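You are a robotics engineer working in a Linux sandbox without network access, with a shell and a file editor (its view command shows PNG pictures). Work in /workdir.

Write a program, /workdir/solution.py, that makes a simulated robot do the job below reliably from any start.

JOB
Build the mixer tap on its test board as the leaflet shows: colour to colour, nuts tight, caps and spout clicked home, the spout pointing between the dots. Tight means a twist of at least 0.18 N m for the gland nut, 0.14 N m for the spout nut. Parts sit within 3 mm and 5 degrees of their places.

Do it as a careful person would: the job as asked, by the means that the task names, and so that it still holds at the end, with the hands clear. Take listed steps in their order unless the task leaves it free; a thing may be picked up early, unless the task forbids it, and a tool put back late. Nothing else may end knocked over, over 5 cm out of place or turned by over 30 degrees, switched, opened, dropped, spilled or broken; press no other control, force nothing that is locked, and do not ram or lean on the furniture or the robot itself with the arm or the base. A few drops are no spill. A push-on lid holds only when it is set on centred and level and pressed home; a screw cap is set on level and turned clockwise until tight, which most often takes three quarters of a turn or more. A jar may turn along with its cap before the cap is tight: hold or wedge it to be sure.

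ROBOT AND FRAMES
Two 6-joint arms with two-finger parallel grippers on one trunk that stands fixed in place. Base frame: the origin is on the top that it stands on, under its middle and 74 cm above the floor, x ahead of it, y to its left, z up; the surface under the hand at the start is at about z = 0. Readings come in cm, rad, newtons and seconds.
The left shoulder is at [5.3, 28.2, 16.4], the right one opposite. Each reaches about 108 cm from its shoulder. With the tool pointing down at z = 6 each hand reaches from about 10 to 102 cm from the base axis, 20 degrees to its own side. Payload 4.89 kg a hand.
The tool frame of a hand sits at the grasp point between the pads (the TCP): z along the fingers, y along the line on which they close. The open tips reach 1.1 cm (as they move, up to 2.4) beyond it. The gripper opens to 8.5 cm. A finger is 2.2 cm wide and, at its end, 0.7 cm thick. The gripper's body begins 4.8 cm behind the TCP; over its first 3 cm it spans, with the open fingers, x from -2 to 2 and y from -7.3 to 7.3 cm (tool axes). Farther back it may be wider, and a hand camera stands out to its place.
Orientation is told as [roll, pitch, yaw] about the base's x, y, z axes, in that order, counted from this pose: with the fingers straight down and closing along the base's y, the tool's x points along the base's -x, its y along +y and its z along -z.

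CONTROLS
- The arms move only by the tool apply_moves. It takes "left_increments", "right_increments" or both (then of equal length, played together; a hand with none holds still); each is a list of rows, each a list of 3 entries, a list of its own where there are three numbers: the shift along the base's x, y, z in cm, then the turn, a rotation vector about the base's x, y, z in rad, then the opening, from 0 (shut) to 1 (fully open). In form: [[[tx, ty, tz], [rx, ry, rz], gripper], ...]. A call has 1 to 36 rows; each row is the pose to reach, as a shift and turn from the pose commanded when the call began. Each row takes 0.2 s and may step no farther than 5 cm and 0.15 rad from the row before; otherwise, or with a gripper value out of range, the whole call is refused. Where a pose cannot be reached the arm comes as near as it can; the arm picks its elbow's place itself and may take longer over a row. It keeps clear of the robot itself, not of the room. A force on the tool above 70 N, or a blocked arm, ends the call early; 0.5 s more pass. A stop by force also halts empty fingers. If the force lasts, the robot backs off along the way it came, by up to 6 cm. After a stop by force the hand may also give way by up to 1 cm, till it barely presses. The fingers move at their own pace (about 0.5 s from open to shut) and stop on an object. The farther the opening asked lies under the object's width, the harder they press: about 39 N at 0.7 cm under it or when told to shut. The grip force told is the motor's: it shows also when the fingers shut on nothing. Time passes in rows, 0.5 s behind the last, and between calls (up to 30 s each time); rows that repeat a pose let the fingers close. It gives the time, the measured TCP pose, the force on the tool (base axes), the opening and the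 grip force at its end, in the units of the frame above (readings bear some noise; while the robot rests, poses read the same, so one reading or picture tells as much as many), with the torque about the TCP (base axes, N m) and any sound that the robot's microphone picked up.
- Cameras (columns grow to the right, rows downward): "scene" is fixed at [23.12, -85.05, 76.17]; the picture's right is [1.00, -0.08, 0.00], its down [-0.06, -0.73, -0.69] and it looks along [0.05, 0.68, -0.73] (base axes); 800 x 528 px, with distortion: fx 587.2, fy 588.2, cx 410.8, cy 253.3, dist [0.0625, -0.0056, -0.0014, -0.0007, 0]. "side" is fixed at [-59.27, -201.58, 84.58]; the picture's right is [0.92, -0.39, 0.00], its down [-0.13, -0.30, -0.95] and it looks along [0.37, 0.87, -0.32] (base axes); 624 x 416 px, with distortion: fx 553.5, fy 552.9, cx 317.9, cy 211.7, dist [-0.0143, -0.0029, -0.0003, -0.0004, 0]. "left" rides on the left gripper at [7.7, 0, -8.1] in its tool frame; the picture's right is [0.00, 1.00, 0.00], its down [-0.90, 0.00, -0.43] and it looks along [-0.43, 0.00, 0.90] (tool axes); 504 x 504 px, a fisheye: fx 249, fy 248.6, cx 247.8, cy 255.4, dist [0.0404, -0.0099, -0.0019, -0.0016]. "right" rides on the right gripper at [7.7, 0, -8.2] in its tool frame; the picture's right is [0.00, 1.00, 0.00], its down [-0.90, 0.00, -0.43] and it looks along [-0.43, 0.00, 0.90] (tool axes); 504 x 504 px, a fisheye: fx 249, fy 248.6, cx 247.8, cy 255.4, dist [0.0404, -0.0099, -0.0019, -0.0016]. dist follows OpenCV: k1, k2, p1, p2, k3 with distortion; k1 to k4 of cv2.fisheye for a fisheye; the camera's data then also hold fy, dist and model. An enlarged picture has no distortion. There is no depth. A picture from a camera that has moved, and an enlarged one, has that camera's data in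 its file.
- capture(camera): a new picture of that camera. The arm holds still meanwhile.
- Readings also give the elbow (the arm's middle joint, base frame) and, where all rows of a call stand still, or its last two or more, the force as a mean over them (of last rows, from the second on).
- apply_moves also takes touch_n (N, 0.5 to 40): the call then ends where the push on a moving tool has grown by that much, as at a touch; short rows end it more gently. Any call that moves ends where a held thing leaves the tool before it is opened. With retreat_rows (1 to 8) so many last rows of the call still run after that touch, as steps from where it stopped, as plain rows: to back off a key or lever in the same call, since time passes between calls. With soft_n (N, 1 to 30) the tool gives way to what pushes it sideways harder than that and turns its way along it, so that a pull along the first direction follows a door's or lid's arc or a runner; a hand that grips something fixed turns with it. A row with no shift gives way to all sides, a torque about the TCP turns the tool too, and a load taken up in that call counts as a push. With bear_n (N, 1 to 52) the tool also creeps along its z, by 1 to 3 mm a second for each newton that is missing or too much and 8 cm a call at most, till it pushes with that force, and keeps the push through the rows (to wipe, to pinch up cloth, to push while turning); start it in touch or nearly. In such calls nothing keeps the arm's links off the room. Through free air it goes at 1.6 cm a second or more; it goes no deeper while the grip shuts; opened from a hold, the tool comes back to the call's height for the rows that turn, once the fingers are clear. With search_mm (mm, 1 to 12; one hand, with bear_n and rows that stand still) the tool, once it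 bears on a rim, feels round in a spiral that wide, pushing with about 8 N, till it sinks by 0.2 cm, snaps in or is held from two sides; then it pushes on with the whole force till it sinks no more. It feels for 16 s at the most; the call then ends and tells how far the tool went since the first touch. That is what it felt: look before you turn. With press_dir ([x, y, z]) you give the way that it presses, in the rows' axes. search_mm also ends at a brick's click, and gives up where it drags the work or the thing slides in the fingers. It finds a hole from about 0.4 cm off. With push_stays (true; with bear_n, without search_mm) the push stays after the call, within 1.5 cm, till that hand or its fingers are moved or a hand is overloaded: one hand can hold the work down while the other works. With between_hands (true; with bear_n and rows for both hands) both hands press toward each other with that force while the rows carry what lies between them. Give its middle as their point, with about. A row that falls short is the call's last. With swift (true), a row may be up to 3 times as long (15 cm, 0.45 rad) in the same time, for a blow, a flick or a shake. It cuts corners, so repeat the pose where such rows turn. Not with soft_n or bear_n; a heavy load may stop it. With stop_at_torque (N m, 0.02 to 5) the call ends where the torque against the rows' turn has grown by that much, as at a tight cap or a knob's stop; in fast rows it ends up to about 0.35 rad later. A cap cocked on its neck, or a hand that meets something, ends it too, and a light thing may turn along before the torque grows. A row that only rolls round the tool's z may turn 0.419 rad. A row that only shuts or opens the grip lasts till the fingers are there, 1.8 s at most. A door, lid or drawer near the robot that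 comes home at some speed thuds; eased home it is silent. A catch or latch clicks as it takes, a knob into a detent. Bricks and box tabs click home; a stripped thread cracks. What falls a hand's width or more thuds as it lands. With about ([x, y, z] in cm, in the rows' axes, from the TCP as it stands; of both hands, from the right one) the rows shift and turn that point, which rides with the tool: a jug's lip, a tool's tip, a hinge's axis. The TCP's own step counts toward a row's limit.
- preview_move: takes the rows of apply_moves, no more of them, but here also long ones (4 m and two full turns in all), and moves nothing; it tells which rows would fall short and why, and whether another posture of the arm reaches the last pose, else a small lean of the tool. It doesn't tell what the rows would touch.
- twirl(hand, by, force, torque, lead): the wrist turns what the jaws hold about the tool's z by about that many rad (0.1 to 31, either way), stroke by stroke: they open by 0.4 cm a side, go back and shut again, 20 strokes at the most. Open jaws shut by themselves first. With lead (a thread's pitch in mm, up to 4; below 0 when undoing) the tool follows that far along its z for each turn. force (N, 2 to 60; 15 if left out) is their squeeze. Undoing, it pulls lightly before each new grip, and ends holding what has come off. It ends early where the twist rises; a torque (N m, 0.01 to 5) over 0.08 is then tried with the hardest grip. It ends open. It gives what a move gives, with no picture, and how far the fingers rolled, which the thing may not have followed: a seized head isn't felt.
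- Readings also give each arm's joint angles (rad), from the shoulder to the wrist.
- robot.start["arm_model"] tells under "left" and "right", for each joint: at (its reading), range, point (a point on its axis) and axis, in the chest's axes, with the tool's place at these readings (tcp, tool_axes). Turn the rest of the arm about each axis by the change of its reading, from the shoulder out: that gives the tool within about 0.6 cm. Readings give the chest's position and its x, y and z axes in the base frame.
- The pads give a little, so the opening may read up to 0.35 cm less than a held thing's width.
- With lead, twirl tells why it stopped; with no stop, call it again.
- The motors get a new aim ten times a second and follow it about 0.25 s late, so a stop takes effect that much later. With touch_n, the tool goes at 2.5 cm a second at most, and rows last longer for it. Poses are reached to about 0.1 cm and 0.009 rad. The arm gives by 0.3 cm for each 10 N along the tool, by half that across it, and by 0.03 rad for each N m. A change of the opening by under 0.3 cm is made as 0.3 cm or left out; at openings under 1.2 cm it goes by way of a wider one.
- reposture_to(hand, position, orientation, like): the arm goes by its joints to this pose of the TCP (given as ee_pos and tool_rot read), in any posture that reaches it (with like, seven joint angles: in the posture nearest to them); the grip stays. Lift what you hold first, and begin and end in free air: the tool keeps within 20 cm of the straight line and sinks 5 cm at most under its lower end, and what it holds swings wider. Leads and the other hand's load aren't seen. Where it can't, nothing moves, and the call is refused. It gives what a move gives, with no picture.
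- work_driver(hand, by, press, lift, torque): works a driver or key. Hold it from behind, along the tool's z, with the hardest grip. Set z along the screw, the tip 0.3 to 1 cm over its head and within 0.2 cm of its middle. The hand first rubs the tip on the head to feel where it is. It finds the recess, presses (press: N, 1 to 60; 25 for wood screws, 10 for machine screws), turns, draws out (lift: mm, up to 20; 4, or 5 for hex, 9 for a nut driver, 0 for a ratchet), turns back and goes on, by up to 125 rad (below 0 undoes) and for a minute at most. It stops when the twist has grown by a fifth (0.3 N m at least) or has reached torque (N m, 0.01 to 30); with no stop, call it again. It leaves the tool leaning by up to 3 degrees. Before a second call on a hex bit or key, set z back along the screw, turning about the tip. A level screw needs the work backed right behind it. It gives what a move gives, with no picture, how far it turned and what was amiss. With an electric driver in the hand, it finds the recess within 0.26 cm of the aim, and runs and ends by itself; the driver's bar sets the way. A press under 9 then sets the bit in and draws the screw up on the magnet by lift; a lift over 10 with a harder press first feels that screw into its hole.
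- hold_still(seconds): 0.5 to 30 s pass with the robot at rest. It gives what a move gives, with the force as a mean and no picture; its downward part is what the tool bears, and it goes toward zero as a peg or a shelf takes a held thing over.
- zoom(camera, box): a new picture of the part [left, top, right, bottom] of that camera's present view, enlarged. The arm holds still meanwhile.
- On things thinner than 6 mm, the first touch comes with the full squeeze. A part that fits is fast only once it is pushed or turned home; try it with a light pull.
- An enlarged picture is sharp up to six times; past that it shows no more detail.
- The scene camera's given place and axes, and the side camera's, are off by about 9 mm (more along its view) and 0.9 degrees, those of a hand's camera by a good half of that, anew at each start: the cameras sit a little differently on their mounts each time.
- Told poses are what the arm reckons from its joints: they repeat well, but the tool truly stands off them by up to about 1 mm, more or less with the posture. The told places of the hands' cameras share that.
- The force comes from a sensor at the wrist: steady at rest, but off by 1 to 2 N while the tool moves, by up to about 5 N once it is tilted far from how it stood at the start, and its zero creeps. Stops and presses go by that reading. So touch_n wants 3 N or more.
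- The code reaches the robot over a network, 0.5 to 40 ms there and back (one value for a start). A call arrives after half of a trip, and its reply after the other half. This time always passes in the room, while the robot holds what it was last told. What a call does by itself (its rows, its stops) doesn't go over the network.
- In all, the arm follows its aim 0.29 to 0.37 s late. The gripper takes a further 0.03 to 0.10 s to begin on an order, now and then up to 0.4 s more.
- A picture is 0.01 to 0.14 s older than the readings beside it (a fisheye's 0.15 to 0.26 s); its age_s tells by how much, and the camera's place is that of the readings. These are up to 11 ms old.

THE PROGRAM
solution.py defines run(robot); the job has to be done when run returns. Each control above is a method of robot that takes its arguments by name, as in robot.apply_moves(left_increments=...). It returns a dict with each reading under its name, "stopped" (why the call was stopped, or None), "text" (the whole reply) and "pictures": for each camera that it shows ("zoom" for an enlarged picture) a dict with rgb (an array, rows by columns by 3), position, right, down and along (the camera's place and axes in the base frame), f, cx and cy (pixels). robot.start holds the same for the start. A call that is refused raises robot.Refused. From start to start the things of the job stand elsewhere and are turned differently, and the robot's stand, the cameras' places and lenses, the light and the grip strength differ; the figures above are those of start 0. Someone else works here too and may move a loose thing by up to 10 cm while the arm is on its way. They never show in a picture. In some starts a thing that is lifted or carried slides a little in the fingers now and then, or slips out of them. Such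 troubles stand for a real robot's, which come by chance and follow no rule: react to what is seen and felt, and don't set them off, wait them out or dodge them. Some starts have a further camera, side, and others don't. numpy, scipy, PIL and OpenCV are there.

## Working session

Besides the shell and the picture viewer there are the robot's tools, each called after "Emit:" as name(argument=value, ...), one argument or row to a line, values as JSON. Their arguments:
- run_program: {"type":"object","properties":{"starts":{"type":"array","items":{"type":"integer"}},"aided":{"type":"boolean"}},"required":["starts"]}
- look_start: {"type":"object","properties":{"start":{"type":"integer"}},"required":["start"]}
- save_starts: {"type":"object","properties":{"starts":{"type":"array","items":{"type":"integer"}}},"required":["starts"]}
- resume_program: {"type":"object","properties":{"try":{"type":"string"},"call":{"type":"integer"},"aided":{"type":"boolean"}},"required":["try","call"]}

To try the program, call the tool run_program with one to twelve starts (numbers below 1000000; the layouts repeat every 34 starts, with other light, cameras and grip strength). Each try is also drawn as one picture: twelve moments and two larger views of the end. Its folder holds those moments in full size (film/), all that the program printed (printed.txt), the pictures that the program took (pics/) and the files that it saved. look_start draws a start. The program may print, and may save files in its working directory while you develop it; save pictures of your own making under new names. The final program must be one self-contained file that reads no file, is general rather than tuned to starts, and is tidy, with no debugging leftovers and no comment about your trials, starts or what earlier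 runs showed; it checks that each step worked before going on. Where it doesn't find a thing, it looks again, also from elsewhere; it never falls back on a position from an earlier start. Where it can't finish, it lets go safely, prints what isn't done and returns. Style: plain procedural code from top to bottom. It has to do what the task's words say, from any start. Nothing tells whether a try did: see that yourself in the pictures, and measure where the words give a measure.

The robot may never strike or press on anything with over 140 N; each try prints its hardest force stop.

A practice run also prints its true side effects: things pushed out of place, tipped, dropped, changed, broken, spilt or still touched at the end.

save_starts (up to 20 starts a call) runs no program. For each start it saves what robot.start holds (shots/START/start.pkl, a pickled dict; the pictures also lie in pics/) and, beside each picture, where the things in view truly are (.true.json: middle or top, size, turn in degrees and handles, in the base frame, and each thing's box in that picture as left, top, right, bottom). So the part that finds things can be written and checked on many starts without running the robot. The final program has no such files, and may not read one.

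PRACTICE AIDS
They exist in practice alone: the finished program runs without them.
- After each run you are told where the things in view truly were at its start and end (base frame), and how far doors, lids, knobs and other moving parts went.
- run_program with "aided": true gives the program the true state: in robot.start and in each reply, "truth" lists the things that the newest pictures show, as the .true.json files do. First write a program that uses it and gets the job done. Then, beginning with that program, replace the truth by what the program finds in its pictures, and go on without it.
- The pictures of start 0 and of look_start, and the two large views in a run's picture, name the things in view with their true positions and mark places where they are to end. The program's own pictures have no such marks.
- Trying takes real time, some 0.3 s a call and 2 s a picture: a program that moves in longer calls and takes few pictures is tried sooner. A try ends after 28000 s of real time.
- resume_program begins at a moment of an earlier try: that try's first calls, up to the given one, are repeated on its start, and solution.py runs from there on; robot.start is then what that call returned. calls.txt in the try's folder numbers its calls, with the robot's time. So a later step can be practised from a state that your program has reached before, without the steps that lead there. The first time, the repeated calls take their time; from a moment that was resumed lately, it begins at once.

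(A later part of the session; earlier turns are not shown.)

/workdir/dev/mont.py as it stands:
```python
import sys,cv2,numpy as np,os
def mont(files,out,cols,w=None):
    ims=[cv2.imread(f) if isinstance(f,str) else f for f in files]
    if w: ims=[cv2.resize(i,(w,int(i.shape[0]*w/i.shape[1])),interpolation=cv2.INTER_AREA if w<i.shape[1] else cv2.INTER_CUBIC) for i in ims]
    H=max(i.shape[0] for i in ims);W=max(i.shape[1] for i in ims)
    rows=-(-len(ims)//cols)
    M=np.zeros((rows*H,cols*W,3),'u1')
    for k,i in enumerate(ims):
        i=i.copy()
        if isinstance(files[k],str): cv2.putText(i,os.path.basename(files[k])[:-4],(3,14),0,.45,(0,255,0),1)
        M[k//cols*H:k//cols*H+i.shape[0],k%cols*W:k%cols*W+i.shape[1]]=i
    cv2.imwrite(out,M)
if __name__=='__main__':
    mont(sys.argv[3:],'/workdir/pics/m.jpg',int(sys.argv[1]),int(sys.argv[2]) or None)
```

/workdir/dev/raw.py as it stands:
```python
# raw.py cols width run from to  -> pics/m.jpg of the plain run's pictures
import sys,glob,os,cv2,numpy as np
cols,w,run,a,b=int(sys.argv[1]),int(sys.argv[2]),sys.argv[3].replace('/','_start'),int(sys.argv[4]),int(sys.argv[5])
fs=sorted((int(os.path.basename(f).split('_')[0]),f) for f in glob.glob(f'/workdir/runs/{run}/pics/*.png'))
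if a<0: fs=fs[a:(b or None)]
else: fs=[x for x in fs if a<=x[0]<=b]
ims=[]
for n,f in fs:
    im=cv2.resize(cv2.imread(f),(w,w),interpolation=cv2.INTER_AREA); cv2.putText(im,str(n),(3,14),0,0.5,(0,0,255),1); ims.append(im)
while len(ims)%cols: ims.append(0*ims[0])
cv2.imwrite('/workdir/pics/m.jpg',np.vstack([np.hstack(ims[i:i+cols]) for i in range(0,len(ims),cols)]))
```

View /workdir/pics/m.jpg

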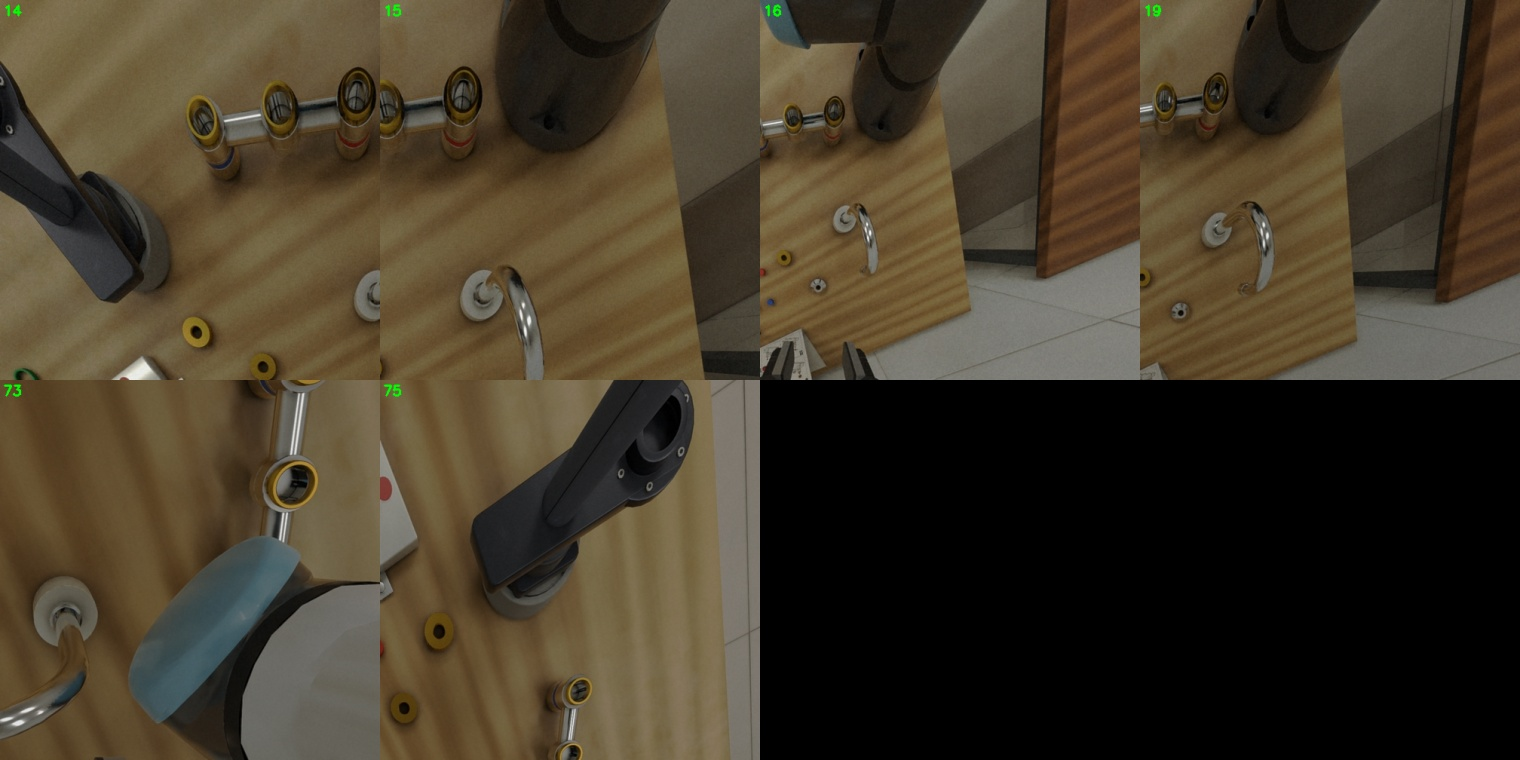

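```bash
cd /workdir && wc -l src/*.py && cat src/f_survey.py
```

```text
    76 src/a_head.py
   105 src/b_shapes.py
   173 src/c_vision.py
   258 src/d_plan.py
   205 src/e_move.py
   116 src/f_find.py
   173 src/f_survey.py
   218 src/g_pick.py
   337 src/g_recover.py
   387 src/h_build.py
    17 src/i_run.py
  2065 total
# ---------------------------------------------------------------- surveying the table

STANDPOINTS = [(34, 1.27), (44, 0.17), (55, -0.51), (62, -1.09)]  # radius and azimuth of the arm
MORE_STANDPOINTS = [(28, 2.3), (50, 1.0), (58, 0.4), (28, 0.5), (60, -0.1), (32, -0.6), (74, -0.8), (48, -1.2)]


def begin(robot):
    S.update(robot=robot, reading=robot.start, heard="", slipped=False, shifts=0)
    S.update(things=[], missed=[], fixtures=[], board=None, leaflet=None)
    S.update({key: {} for key in ("aim", "mount", "fix", "lens", "gap", "jaws", "load", "held")})
    for hand in SIDE:
        shot = robot.start["pictures"][hand]
        S["aim"][hand] = told_pose(hand)
        S["mount"][hand] = chain(inverse(told_pose(hand)), told_camera(shot))
        S["fix"][hand] = np.zeros(3), EYE
        S["lens"][hand] = {key: shot[key] for key in ("f", "cx", "cy", "dist")}
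        S["gap"][hand] = S["jaws"][hand] = finger_gap(hand)
        S["load"][hand], S["held"][hand] = np.zeros((0, 4)), None


def known(kind):
    return [thing for thing in S["things"] if thing["kind"] == kind]


def forget(thing):
    S["things"] = [other for other in S["things"] if other is not thing]


def spout_on(picture, foot, reach):
    """The spout, if the picture shows it standing within reach of this foot; else None."""
    shape = SHAPES["spout"]
    poses = [spin_match(shape, (foot + shift, EYE), picture) for shift in [0, *circle(0.7 * reach, 0)[::6]]]
    pose, fit = best_match(shape, poses, picture, reach)
    return {"kind": "spout", "shape": shape, "pose": pose, "colour": None, "fit": fit} if fit > 0.35 else None


def find_spout(hand, pictures):
    """Looks for the spout on each thing in the pictures that seems to be its stand, and then once more from its
    side, as from above the grain of the table can pass for it. Notes both and gives the spout, or None."""
    stands = [stand for picture in pictures for stand in sightings(picture, ["stand"])]
    feet = [stand["pose"][0] + STAND_FLOOR * Z for stand in stands]
    spouts = [spout_on(look(hand, foot + 12 * Z, 15), foot, 0.8) for foot in feet]
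    for stand, foot, spout in zip(stands, feet, spouts):
        if spout:
            S["things"].append(spout)
            eyes = sorted((foot + spout["pose"][1] @ [5, y, 45] for y in (14, -14)), key=length)
            if (any(travel(hand, eye_at(hand, eye, S["aim"][hand][1])) for eye in eyes)
                    and spout_on(look(hand, foot + 12 * Z, 15), foot, 0.8)):
                S["things"] = [thing for thing in S["things"] if thing["kind"] != "stand"] + [stand]
                return spout
            forget(spout)
    return None


def scan(hand):
    """Four pictures of the table round the point under the hand's camera."""
    eye = chain(S["aim"][hand], S["mount"][hand])[0]
    pictures = [look(hand, np.r_[eye[:2], 1] + S["aim"][hand][1] @ [x, y, 0], 14) for x in (-11, 11) for y in (-12, 12)]
    if not known("spout"):
        find_spout(hand, pictures)
    return pictures


def note_parts(pictures):
    add_things([thing for picture in pictures for thing in sightings(picture, list(RINGS)[2:])])


def calibrate(hand, union):
    """Finds how the hand's camera sits on its mount, from views of a union on all sides. Tells whether it did."""
    azimuth = polar(hand, (union[0], DOWN))[1]
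    mark, pictures = union[0] + 3.9 * Z, []
    for yaw, offset in [(-2.2, (0, 0, -15)), (-2.2, (7.8, 0, -14)), (-0.75, (4, 5, -15)), (-0.75, (0, 0, -27)),
                        (0.75, (7.8, 0, -23)), (0.75, (4, -5, -15)), (2.2, (0, 0, -15)), (2.2, (7.8, 0, -14))]:
        axes = upright(azimuth + yaw)
        if travel(hand, eye_at(hand, mark + axes @ offset, axes)):
            pictures.append(look(hand, mark, 3.8))

    def misses(guess, views):
        S["fix"][hand] = guess[:3], turn(guess[3:6])
        return np.r_[np.ravel([project(picture, np.r_[guess[6:], mark[2]]) - pixel for picture, pixel in views]),
                     guess[:3] / 2, guess[3:6] * 10]

    guess = np.r_[np.zeros(6), mark[:2]]
    for reach, heights in ((3.0, np.arange(-2.4, 2.5, 0.8)), (0.5, (-0.4, 0, 0.4)), (0.3, (0,))):
        views = []
        for picture in pictures:
            pose, fit = max((slide_match(SHAPES["union"], (np.r_[guess[6:], BOARD_TOP + z], EYE), picture, reach)
                             for z in heights), key=lambda match: match[1])
            if fit > 0.35:
                views.append((picture, project(picture, refine(SHAPES["union"], pose, [picture])[0][0] + 3.9 * Z)))
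        if len(views) < 5:
            return False
        guess = least_squares(misses, guess, loss="soft_l1", args=(views,)).x
        spread = misses(guess, views).std()
    mounts = [chain(inverse(picture["tool"]), camera(picture)) for picture in pictures]
    S["mount"][hand] = np.mean([mount[0] for mount in mounts], 0), mounts[0][1]
    return spread < 3


def find_board(hand, rough):
    """Measures the board from above. Its frame has the middle of the tap as origin and the dots toward -x."""
    middle = chain(rough, (-SPAN * Y, EYE))[0]
    picture = look_down_on(hand, middle + 3 * Z, 12, upright(polar(hand, (middle, DOWN))[1]))
    if picture is None:
        return
    pose = refine(SHAPES["board"], slide_match(SHAPES["board"], rough, picture, 2.0)[0], [picture], turns=(Z,))[0]
    dots = [colour_at(picture, pose, circle(0.5, 0) + dot) for dot in DOTS]
    red = (dots[0] == "red") + (dots[1] == "blue") - (dots[0] == "blue") - (dots[1] == "red")
    if red and slide_match(SHAPES["board"], pose, picture, 0.1)[1] > 0.45:
        S["board"], S["red side"] = chain(pose, (-SPAN * Y, EYE)), np.sign(red)
        S["fixtures"] += [solid(on_board(-0.5, 0, half[2])[0], half, pose[1])
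                          for half in ((5.5, 12.5, BOARD_TOP / 2), (1.2, 14.8, 0.3))]
        S["fixtures"] += solids_of(SHAPES["board"][:2], pose)


def on_board(x, y, z, yaw=0.0):
    return chain(S["board"], (np.array([x, y, z]), turn(yaw * Z)))


def find_leaflet(hand):
    """Measures the leaflet that stands behind the board. It and all the room behind it are kept clear of."""
    for x, y, z in ((20, 0, 54), (14, 10 * SIDE[hand], 50), (10, 18 * SIDE[hand], 46)):
        eye = on_board(x, y, z)[0]
        if not travel(hand, eye_at(hand, eye, upright(-SIDE[hand] * 0.3))):
            continue
        picture = look(hand, on_board(30, 0, 14)[0], 36)
        guesses = [on_board(24, side, 0, yaw) for side in (-6, 6) for yaw in np.arange(-0.21, 0.22, 0.03)]
        pose = best_match(SHAPES["leaflet"], guesses, picture, 6)[0]
        pose = refine(SHAPES["leaflet"], pose, [picture], turns=(Z,))[0]
        if slide_match(SHAPES["leaflet"], pose, picture, 0.2)[1] > 0.4:
            S["leaflet"] = pose
            S["fixtures"] += [solid(pose[0] + pose[1] @ [7.4, 0, 13.3], (0.7, 21.5, 15.5), pose[1] @ turn(0.49 * Y)),
                              solid(pose[0] + 70 * X, (50, 200, 200))]
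            return


def survey():
    """Finds the board, the leaflet and the parts, and calibrates both hands' cameras. Tells whether that worked.
    The hands stay high till the tall spout is found."""
    for hand in SIDE:
        rise(hand, 38 - S["aim"][hand][0][2])
        set_jaws(hand, 4)
    for hand in SIDE:
        travel(hand, swung_to(hand, 38, polar(hand, S["aim"][hand])[1] * SIDE[hand]))
    for hand in SIDE:
        if not known("spout"):
            scan(hand)
    pictures, boards = {hand: [] for hand in SIDE}, {hand: [] for hand in SIDE}
    for standpoints, hand in product((STANDPOINTS, MORE_STANDPOINTS), SIDE):
        if standpoints is STANDPOINTS or not (boards[hand] and known("spout")):
            park(OTHER[hand])
            for standpoint in standpoints:
                pictures[hand] += scan(hand) if travel(hand, swung_to(hand, *standpoint)) else []
            boards[hand] = [board for picture in pictures[hand] for board in sightings(picture, ["board"])]
    if not (known("spout") and any(boards.values())):
        return False
    for hand in ("right", "left"):
        park(OTHER[hand])
        rough = max(boards[hand] or boards[OTHER[hand]], key=lambda board: board["proof"])["pose"]
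        if not any(calibrate(hand, chain(rough, (np.array([0, y, BOARD_TOP]), EYE))) for y in (0, -2 * SPAN)):
            return False
        if not S["board"]:
            find_board(hand, rough)
        if S["board"] and not S["leaflet"]:
            find_leaflet(hand)
    note_parts(pictures["left"] + pictures["right"])
    return bool(S["leaflet"])


def loose(kind, colour=None):
    return [thing for thing in known(kind) if not thing.get("fitted") and colour in (None, thing["colour"])]
```

```bash
cd /workdir && cat src/g_recover.py
```

```text
# ---------------------------------------------------------------- parts that have been moved, or have fallen

# where a part that isn't upright is taken from the side: its width there and the height of that on its axis
WAISTS = {
    "wall rose": (5.5, 0.7), "union seal": (2.0, 0.55), "mixer body": (3.2, 5.8), "cartridge": (2.2, 2.2),
    "gland nut": (3.75, 1.0), "spout bush": (2.36, 1.7), "spout ring": (2.5, 0.55), "spout nut": (3.95, 1.3),
    "valve cover": (4.55, 0.8), "cross lever": (6.8, 1.0), "index cap": (1.87, 0.65), "spout": (1.85, 9.4),
}


def oddities(picture):
    """The places on the table or the board where the picture shows something that nothing known accounts for."""
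    field = edges_of(picture, 1.5)
    field = field / (field[..., 2:] + 40)
    board = {"shape": SHAPES["board"] + SHAPES["board's trim"], "pose": on_board(0, SPAN, 0)}
    for thing in S["things"] + [board]:
        for piece in thing["shape"]:
            origin, axes = chain(thing["pose"], piece["pose"])
            hull = np.vstack([circle(r + 0.35, z) for r, z in piece["profile"]]) @ axes.T + origin
            cv2.fillConvexPoly(field, cv2.convexHull(np.int32(np.clip(project(picture, hull), -9999, 9999))), 0)
    eye, axes = camera(picture)
    mean = cv2.GaussianBlur(field, (0, 0), picture["f"] / length(picture["at"] - eye))
    corners = mean[..., 2] - length(mean[..., :2])
    peaks = np.argwhere((corners == cv2.dilate(corners, np.ones((45, 45)))) & (corners > 0.27))
    solids = [one for one in obstacles(picture["hand"], S["things"] + S["missed"]) if one[2] > BOARD_TOP]
    places = []
    for row, column in sorted(peaks, key=lambda peak: -corners[tuple(peak)]):
        ray = axes @ np.r_[([column, row] - picture["centre"]) / picture["f"], 1]
        place = eye + ray * (1 + floor_at(eye + ray * (BOARD_TOP - eye[2]) / ray[2]) - eye[2]) / ray[2]
        ground = colours_at(picture, (place, EYE), circle(4.5, -1))
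        if ((place[2] > BOARD_TOP or ground.count("wood") + ground.count("brass") > 9)
                and in_sight(picture, place + circle(1, 0)).all() and not hidden(eye, place, solids)):
            places.append(place)
    return places


def floor_at(place):
    return BOARD_TOP if gaps(np.r_[place[:2], 1, 0][None], S["fixtures"][:1])[0] <= 0 else 0.0


def postures(kind):
    """The axes of the ways in which a part may come to lie."""
    if kind in LONG:
        tilts, steps, about = (0, PI / 2, -PI / 2 if kind == "spout" else PI), 72, X
    else:
        tilts, steps, about = np.arange(4 if kind in EITHER_WAY_UP else 7) * PI / 6, 24, Y
    return [turn(2 * PI * step / steps * Z) @ turn(angle * about) for angle in tilts
            for step in range(steps if kind in LONG or np.sin(angle) > 0.1 else 1)]


def evidence(shape, pose, pictures):
    """How well the pictures bear out this pose: (the fit summed along the outlines, the mean fit)."""
    fits = np.array([slide_match(shape, pose, picture, 0.03)[1] for picture in pictures])
    return (fits - 0.35) @ [len(outline(shape, pose, picture)[0]) ** 0.5 for picture in pictures], fits.mean()


def best_pose(kind, guesses, pictures):
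    """The pose that fits all pictures best, from these guesses and the same turned over: (evidence, pose)."""
    shape, trials = SHAPES[kind], []
    over = 2 * middle_of(shape) * Z, turn(PI * X)
    for guess in guesses + [chain(guess, over) for guess in guesses if kind not in EITHER_WAY_UP]:
        pose = refine(shape, guess, pictures, EYE, EYE, (16, 10, 5, 3))[0]
        for pose in (pose, refine(shape, guess, pictures, turns=(Z,))[0]):
            trials.append((evidence(shape, pose, pictures), pose))
    return max(trials, key=lambda trial: trial[0])


def has_its_colour(thing, picture):
    kind, shape, pose = thing["kind"], thing["shape"], thing["pose"]
    own = thing["colour"] or SWATCHES.get(kind, SWATCHES["wall rose"])[0][2] + " grey" * (kind in LONG)
    inner = 0.88 * outline(shape, pose, picture)[0] + 0.12 * middle_of(shape)
    return len(inner) > 0 and np.mean([name in own for name in colours_at(picture, pose, inner)]) >= 0.2


def examine(hand, kind, colour, place, floors):
    """Looks closely for a part that rests at this place at one of these heights, however it lies.
    Notes and gives the part, or None."""
    shape = SHAPES[kind]
    size = max(radius_of(kind), height_of(shape) / 2)
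    pictures = views_of(hand, np.r_[place[:2], np.mean(floors) + 1], 1.6 * size + 2, 3)
    if len(pictures) < 2:
        return None
    matches = [slide_match(shape, resting(shape, axes, np.r_[place[:2], floor]), pictures[0], 0.8 * size + 0.8)
               for axes in postures(kind) for floor in floors]
    matches.sort(key=lambda match: (0.25 - match[1]) * len(outline(shape, match[0], pictures[0], 0.3)[0]) ** 0.5)
    guesses = [pose for pose, _ in matches[:len(floors) + int(max(4, 2.5 * size))]]
    (proof, fit), pose = best_pose(kind, guesses, pictures)
    thing = {"kind": kind, "shape": shape, "pose": pose, "colour": colour, "fit": fit}
    place = place_of(thing)
    if ((fit < 0.45 and proof < 7) or not has_its_colour(thing, pictures[0])
            or any(length(place_of(other) - place) < 0.8 for other in known(kind))):
        return None
    floor = floor_at(place) if place[2] > BOARD_TOP - 0.6 else 0.0
    if place[2] < floor + 0.3:
        place[2] = floor
    axes = pose[1] @ turn(PI * X) if kind in EITHER_WAY_UP and tilt(pose) > PI / 2 else pose[1]
    if kind == "mixer body" and sum(band_votes(picture, pose) for picture in pictures) < 0:
        axes = axes @ HALF_TURN[1]
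    thing["pose"] = resting(shape, turn(heading(axes[:, 0]) * Z) if tilt((place, axes)) < 0.1 else axes, place)
    S["things"].append(thing)
    wall = S["fixtures"][-1]  # the room is free at least as far as a part lies in it
    wall[0] = max(wall[0], wall[3] + thing["pose"][0][0] + height_of(shape, thing["pose"][1][0]))
    return thing


def spot_part(hand, kind, colour, pictures, tried):
    """Examines the places not yet tried at which the pictures may show the part. Gives the part, or None."""
    if kind == "spout" and (known(kind) or find_spout(hand, pictures)):
        return known(kind)[0]
    places = [place_of(thing) for picture in pictures if kind in RINGS for thing in sightings(picture, [kind])
              if all(length(place_of(other) - place_of(thing)) > 1.5 for other in S["things"])]
    for place in places + [place for picture in pictures for place in oddities(picture)[:4]]:
        if all(length((place - other)[:2]) > 1.5 for other in tried):
            tried.append(place)
            thing = examine(hand, kind, colour, place, [floor_at(place)])
            if thing:
                return thing
    return None


def look_round(hand, thing, origin):
    """Looks for a part where it was last known, on the tap too, round that place and along the way that it came
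    from its origin. Gives the part, or None."""
    forget(thing)
    if S["slipped"]:
        print(f"The {thing['kind']} has slipped from the fingers; looking for it.")
    S["missed"], S["slipped"] = [] if S["slipped"] else [thing], False
    kind, last, tried = thing["kind"], place_of(thing), []
    colour = thing["colour"] if thing["colour"] in ("red", "blue") else None
    set_jaws(hand, 4)
    found = None
    if kind == "spout":
        foot = on_board(0, 0, PLACES[kind].seat)[0]
        for picture in views_of(hand, foot + 12 * Z, 13, 1) if length(thing["pose"][0] - foot) < 4 else ():
            found = spout_on(picture, foot, 0.1)
            S["things"] += [found] if found else []
    elif min(length((on_board(0, y, 0)[0] - last)[:2]) for y in (-SPAN, 0, SPAN)) < 2.5:
        found = examine(hand, kind, colour, last, np.arange(PLACES[kind].seat, PLACES[kind].entry + 0.3, 0.7))
    for place in [last, origin, (last + origin) / 2, *(last + circle(16, 0)[::4])]:
        found = found or spot_part(hand, kind, colour, views_of(hand, np.r_[place[:2], 1], 15, 1), tried)
    S["missed"] = []
    if found and tilt(found["pose"]) > 0.1:
        find_neighbours(hand, found)
    return found


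def neighbours(thing):
    """The loose parts round the thing, those most in the way first."""
    near = [other for kind in GRIPS if kind != "spout" for other in loose(kind)
            if 0 < length(place_of(other) - place_of(thing)) < 14 + radius_of(kind)]
    return sorted(near, key=lambda other: length(place_of(other) - place_of(thing)) - height_of(other["shape"]))


def find_neighbours(hand, thing):
    """Measures the parts round a fallen one anew, as it may have pushed them."""
    for picture in views_of(hand, place_of(thing), 15, 1) if neighbours(thing) else ():
        for other in neighbours(thing):
            pose, fit = slide_match(other["shape"], other["pose"], picture, 3.5)
            if fit > 0.55:
                other["pose"] = pose


def search(kind, colour):
    """Looks all over the table for a part, with both hands' cameras. Tells whether it turned up."""
    tried = []
    for standpoints in (STANDPOINTS, MORE_STANDPOINTS):
        for hand in SIDE:
            park(OTHER[hand])
            for standpoint in standpoints:
                if travel(hand, swung_to(hand, *standpoint)) and spot_part(hand, kind, colour, scan(hand), tried):
                    return True
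    return False


def side_grasps(thing, angle, fall):
    """Grasps (merit, tool pose, the part's new axes) in which the part can be let go, tilted by only this angle,
    this high over the table."""
    kind, pose, grasps = thing["kind"], thing["pose"], []
    width, waist = WAISTS[kind]
    spins = [heading(-pose[1][2])] if tilt(pose) < 3 else np.arange(12) * PI / 6
    if kind in LONG:
        spins = [spin for spin in (PI / 2, -PI / 2) if spin * pose[1][2, 1] < 0.15]
    offset, depth = np.mgrid[-1:1.01:0.1, 0:1.3:0.05].reshape(2, -1, 1)
    bulk = np.array([ball - [0, 0, tip_reach(width), 0] for ball in gripper_balls(width + 1.2) if ball[3] > 1])
    for spin in spins:
        goal = resting(thing["shape"], turn(angle * Y) @ turn(-spin * Z), np.zeros(3))
        floors = [(pose, place_of(thing)[2]), (goal, -fall)]
        if kind == "mixer body":
            floors.append(((np.zeros(3), EYE), 5.25))  # the fingers stay over its cross tube
        for flip, lean in product((0, PI), np.arange(-PI, PI, PI / (72 if 0 < angle < PI / 2 else 24))):
            axes = upright(spin + flip) @ turn(lean * Y)
            tips = waist * Z - offset * axes[:, 0] + depth * axes[:, 2]
            margin = np.minimum(1.1 - abs(offset), depth)[:, 0]
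            for (origin, turned_to), floor in floors:
                up = turned_to[2] @ axes
                under = max(abs(up[:2]) @ [1.1, width / 2 + 1], (bulk[:, 3] - bulk[:, :3] @ up).max())
                margin[(origin[2] + tips @ turned_to[2] - under < floor + 0.12) | (up[2] > -0.12)] = -1
            if margin.max() >= 0:
                tcp = tips[margin.argmax()] - tip_reach(width) * axes[:, 2]
                grasps.append((margin.max(), chain(pose, (tcp, axes)), goal[1]))
    return grasps


def free_spots(thing):
    """The places on the table that both hands reach and that have most room round them."""
    spots = np.mgrid[10:50:2, -48:49:2, 0:1].reshape(3, -1).T.astype(float)
    reaches = cdist(spots[:, :2], [shoulder(hand)[:2] for hand in SIDE])
    spots = spots[(reaches.min(1) > 23) & (reaches.max(1) < 84)]
    solids = [one for one in obstacles("left", [thing]) if one[2] < 15]
    merits = gaps(np.c_[spots + 2 * Z, np.full(len(spots), 10)], solids) - 0.04 * length(spots - thing["pose"][0])
    chosen = []
    for spot in spots[np.argsort(-merits)]:
        if chain(inverse(S["leaflet"]), (spot, EYE))[0][0] < 0 and all(length(spot - other) > 5 for other in chosen):
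            chosen.append(spot)
    return chosen[:8]


def shifts_of(hand, thing, angle, fall, parking):
    """Yields the ways to bring the part to a free spot and to this tilt: (tool pose that takes it, tool pose that
    sets it down, open gap, shut gap)."""
    kind, solids, spots = thing["kind"], obstacles(hand, [thing], parking), free_spots(thing)
    grip, width, grasps = GRIPS[kind], WAISTS[kind][0], []
    if tilt(thing["pose"]) < 0.1:
        grasps += [(merit + 9, grasp_pose(thing, *way), EYE, grip.open, grip.shut)
                   for merit, way in grasp_options(hand, thing, parking)]
    if tilt(thing["pose"]) >= 0.1 or kind in LONG:
        grasps += [(*option, width + 1.2, width - 0.7 * (kind not in SOFT))
                   for option in side_grasps(thing, angle, fall)]
    chance = np.random.default_rng(S["shifts"])  # where shifting has to be repeated, other grasps get their turn
    grasps.sort(key=lambda option: 0.5 * (S["shifts"] > 2) * chance.random() - option[0])
    for _, grasp, axes, opening, shut in grasps:
        if pose_clearance(hand, [grasp, hover_over(thing, grasp)], opening, solids).min() < 0.1:
            continue
        hold = chain(inverse(grasp), thing["pose"])
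        load = balls_of(solids_of(thing["shape"], hold))
        goals = [chain(resting(thing["shape"], turn(k * PI / 6 * Z) @ axes, spot + fall * Z), inverse(hold))
                 for spot in spots for k in range(12)]
        loads = np.array([np.c_[load[:, :3] @ goal[1].T + goal[0], load[:, 3]] for goal in goals])
        room = np.min([pose_clearance(hand, goals, opening, solids), gaps(loads, solids).min(1),
                       pose_clearance(hand, [hover_over(thing, goal) for goal in goals], opening, solids)], 0)
        radius, *_, yaw = np.transpose([polar(hand, goal) for goal in goals])
        strain = 0.1 * abs(yaw) + 0.1 * np.maximum(radius - 80, 0)
        merits = np.minimum(room, 1.5) - 0.004 * np.arange(len(goals)) - strain
        for best in np.argsort(-merits)[:4]:
            if room[best] > 0.4 and has_route(hand, lifted(thing, grasp), shifted(goals[best], 2 * Z), shut, solids):
                yield grasp, goals[best], opening, shut
                break


def take_as_it_lies(hand, thing, grasp, shut):
    """Takes the part in this grasp, after a last look at it, and lifts it. Tells whether it came to that."""
    if not travel(hand, hover_over(thing, grasp)):
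        return False
    pose, fit = slide_match(thing["shape"], thing["pose"], look(hand, *focus_of(thing)), 0.3)
    grasp, thing["pose"] = shifted(grasp, pose[0] - thing["pose"][0]), pose
    if fit < 0.25 or not straight(hand, grasp, 0.4, touch_n=5):
        straight(hand, hover_over(thing, grasp))
        return False
    set_jaws(hand, shut)
    take_hold(hand, thing)
    return lift(hand, thing)


def carry_over(hand, thing, grasp, goal, shut):
    """Takes the part in this grasp and sets it down at the goal."""
    if not take_as_it_lies(hand, thing, grasp, shut):
        return
    if holding(hand) and travel(hand, shifted(goal, 2 * Z), goal):
        set_down(hand, goal)
        let_go(hand, thing)
    else:
        put_back(hand, thing)


def releases(thing):
    """The ways (tilt, height over the table) to let go of a part, the most upright first."""
    if thing["kind"] == "spout":
        return [(PI / 2, 0)]
    foot = thing["shape"][0]["profile"][1, 0]
    steady = np.arctan2(foot, 0.6 * height_of(thing["shape"]))  # from a lesser tilt it drops onto its foot
    halfway = 0.87 * steady if thing["kind"] in ("wall rose", "valve cover") else PI / 2  # those don't stand on edge
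    ways = [(0, 0), (0.5 * steady, 0), *product([halfway], (0, 0.6, 1.2, 2, 3)), (PI, 0)]
    return [(angle, fall) for angle, fall in ways if angle <= tilt(thing["pose"]) + 0.4 * (angle >= PI / 2)]


def move_aside(thing):
    """Moves a part to a free spot, turning it as near upright as one grasp allows. Tells whether there was a way."""
    origin = place_of(thing)
    for (angle, fall), hand in product(releases(thing), nearest_hands(origin)):
        for parking in parkings(OTHER[hand]):
            for grasp, goal, opening, shut in islice(shifts_of(hand, thing, angle, fall, parking), 4):
                set_jaws(hand, opening)
                if park(OTHER[hand], [parking]) and way_to(hand, hover_over(thing, grasp), grasp):
                    carry_over(hand, thing, grasp, goal, shut)
                    look_round(hand, thing, origin)
                    S["shifts"] += 1
                    return True
    return False


def pushes_of(hand, thing, parking):
    """Yields the ways to push the part toward more room with the shut fingers: the tool poses at start and end."""
    floor, own = place_of(thing)[2], solids_of(thing["shape"], thing["pose"])
    solids = obstacles(hand, [thing], parking)

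    def room(shift):
        return gaps(balls_of(own) + np.r_[shift, 3], [one for one in solids if one[2] > floor]).min()

    ways = [way for way in circle(4, 0) if room(way) - 0.6 > room(0 * way) < room(way / 3) + 0.1]
    for lean, way in product((0, 0.5, 0.9), sorted(ways, key=room, reverse=True)):
        for height, piece, yaw in product((0.3, BOARD_TOP + 0.15), own, np.arange(4) * PI / 2):
            axes = upright(heading(way) + yaw) @ turn(lean * Y)
            tcp = np.r_[piece[:2], floor + height + 1.1 * np.sin(lean)] - tip_reach(0) * axes[:, 2]
            line = [(tcp + share * way, axes) for share in np.arange(-3, 1.5, 0.125)]
            free = pose_clearance(hand, line[:26], 0, own)
            first = np.argmax(free < 0.4)
            if first and free[first:first + 4].min() < -0.15:
                line = line[first - 1:first + 9]
                if pose_clearance(hand, line + [shifted(pose, 6 * Z) for pose in line[::9]], 0, solids).min() > 0.1:
                    yield line[0], line[-1]


def nudge(thing):
    """Pushes a part away from what it lies against. Tells whether there was a way."""
    for hand in nearest_hands(place_of(thing)):
        for parking in parkings(OTHER[hand]):
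            for start, end in islice(pushes_of(hand, thing, parking), 6):
                set_jaws(hand, 0)
                if park(OTHER[hand], [parking]) and travel(hand, shifted(start, 6 * Z), start, end):
                    if straight(hand, start, 0.4, touch_n=5):
                        straight(hand, end, 0.3, touch_n=10)
                    rise(hand, 6, 1.0)
                    look_round(hand, thing, place_of(thing))
                    return True
    return False
```

```bash
cd /workdir && python dev/raw.py 4 400 072/200 682 692 2>&1 | tail -5; cat dev/lib.py | head -80; ls tries 2>/dev/null | tail -3; ls
```

```text
import glob,sys,pickle,time,json
sys.path.insert(0,'/workdir/dev')
src=''.join(open(f).read() for f in sorted(glob.glob('/workdir/src/*.py')))
open('/tmp/sol_all.py','w').write(src)
exec(compile(src,'/tmp/sol_all.py','exec'))
np.set_printoptions(suppress=True,precision=3,linewidth=200)
from mont import mont
def overlay(pic,items,text='',k=1):
    im=cv2.resize(pic['rgb'][...,::-1],None,fx=k,fy=k,interpolation=cv2.INTER_CUBIC)
    for shape,pose in items:
        P,T=outline(shape,pose,pic,.12)
        if len(P):
            for u in drawn(pic,pose,P,T)[0]: cv2.circle(im,tuple(((u+.5)*k-.5).round().astype(int).tolist()),1 if k>1 else 0,(255,0,255),-1)
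    cv2.putText(im,text,(4,20),0,.6,(0,255,0),2)
    return im
def rundir(run):
    return sorted(glob.glob('/workdir/runs/*'))[-1] if run=='last' else (glob.glob(f'/workdir/runs/{run}') or glob.glob(f'/workdir/runs/{run}*'))[0]
def loadrun(run):
    d=rundir(run); D=pickle.load(open(d+'/log.pkl','rb'))
    F=sorted([f for f in glob.glob(d+'/pics/*_zoom.png') if '/000_' not in f],key=lambda f:int(f.split('/')[-1].split('_')[0]))
    F=F[-len(D['pics']):]
    class Lazy(dict):
        def __missing__(s,k):
            if k!='rgb': raise KeyError(k)
            s[k]=cv2.imread(s['file'])[...,::-1].copy(); return s[k]
    D['pics']=[Lazy(p,file=f,edges={}) for p,f in zip(D['pics'],F)]
    S['mount']=D['mount']; S['fix']=D.get('fix')
    return D
def loadstate(run,name):
    import zlib
    S.update(pickle.loads(zlib.decompress(pickle.load(open(rundir(run)+'/log.pkl','rb'))['cp'][name][1])),missed=[],shifts=0)
def parked(h,az=2.4):
    p=arm_points(h,np.array([[44,az*SIDE[h],44,0,0,0]])); return p[3][0],p[4][0]
def profile(V,c,rs,zs,n=12,z0=0):
    from scipy.ndimage import maximum_filter
    a=np.linspace(0,2*PI,72,endpoint=False); R,Zz,A=np.meshgrid(rs,zs,a,indexing='ij'); out=[]
    for p in V:
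        uv=project(p,np.stack([c[0]+R*np.cos(A),c[1]+R*np.sin(A),Zz+z0],-1)); t=unit(np.roll(uv,1,2)-np.roll(uv,-1,2))
        f=sample(edge_field(p['rgb'],1.),uv.reshape(-1,72,2)).reshape(*R.shape,3)
        out.append(np.maximum((-f[...,0]*(t[...,0]**2-t[...,1]**2)-f[...,1]*2*t[...,0]*t[...,1])/(f[...,2]+60),0).mean(-1))
    m=np.mean(out,0); pk=sorted(np.argwhere(m==maximum_filter(m,5)),key=lambda k:-m[tuple(k)])[:n]
    return ' '.join(f'(r{rs[i]:.2f} z{zs[j]:.2f} {m[i,j]:.2f})' for i,j in pk)
def rawpics(run,a=1,b=99999,gap=4.0):
    import os
    m=np.array([7.7,0,-8.15]),Rotation.from_matrix(np.transpose([[0,1,0],[-.903,0,-.43],[-.43,0,.903]])).as_matrix()
    S['mount']={'left':m,'right':m}; S['fix']={h:(np.zeros(3),EYE) for h in SIDE}; out={}
    for f in glob.glob(f'/workdir/runs/{run}/pics/*_zoom.png'):
        n=int(os.path.basename(f).split('_')[0])
        if a<=n<=b:
            j=json.load(open(f[:-3]+'json')); c=told_camera(j); im=cv2.imread(f)[...,::-1].copy()
            ray=c[1]@np.r_[(len(im)/2-np.array([j['cx'],j['cy']]))/j['f'],1]
            out[n]={'rgb':im,'f':j['f'],'centre':np.array([j['cx'],j['cy']]),'hand':'left','told':c,'edges':{},'tool':chain(c,inverse(m)),'gap':gap,'at':c[0]+ray*(1-c[0][2])/ray[2],'half':14}
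    return dict(sorted(out.items()))
dev
keep
pics
runs
shots
solution.py
src
start0
```

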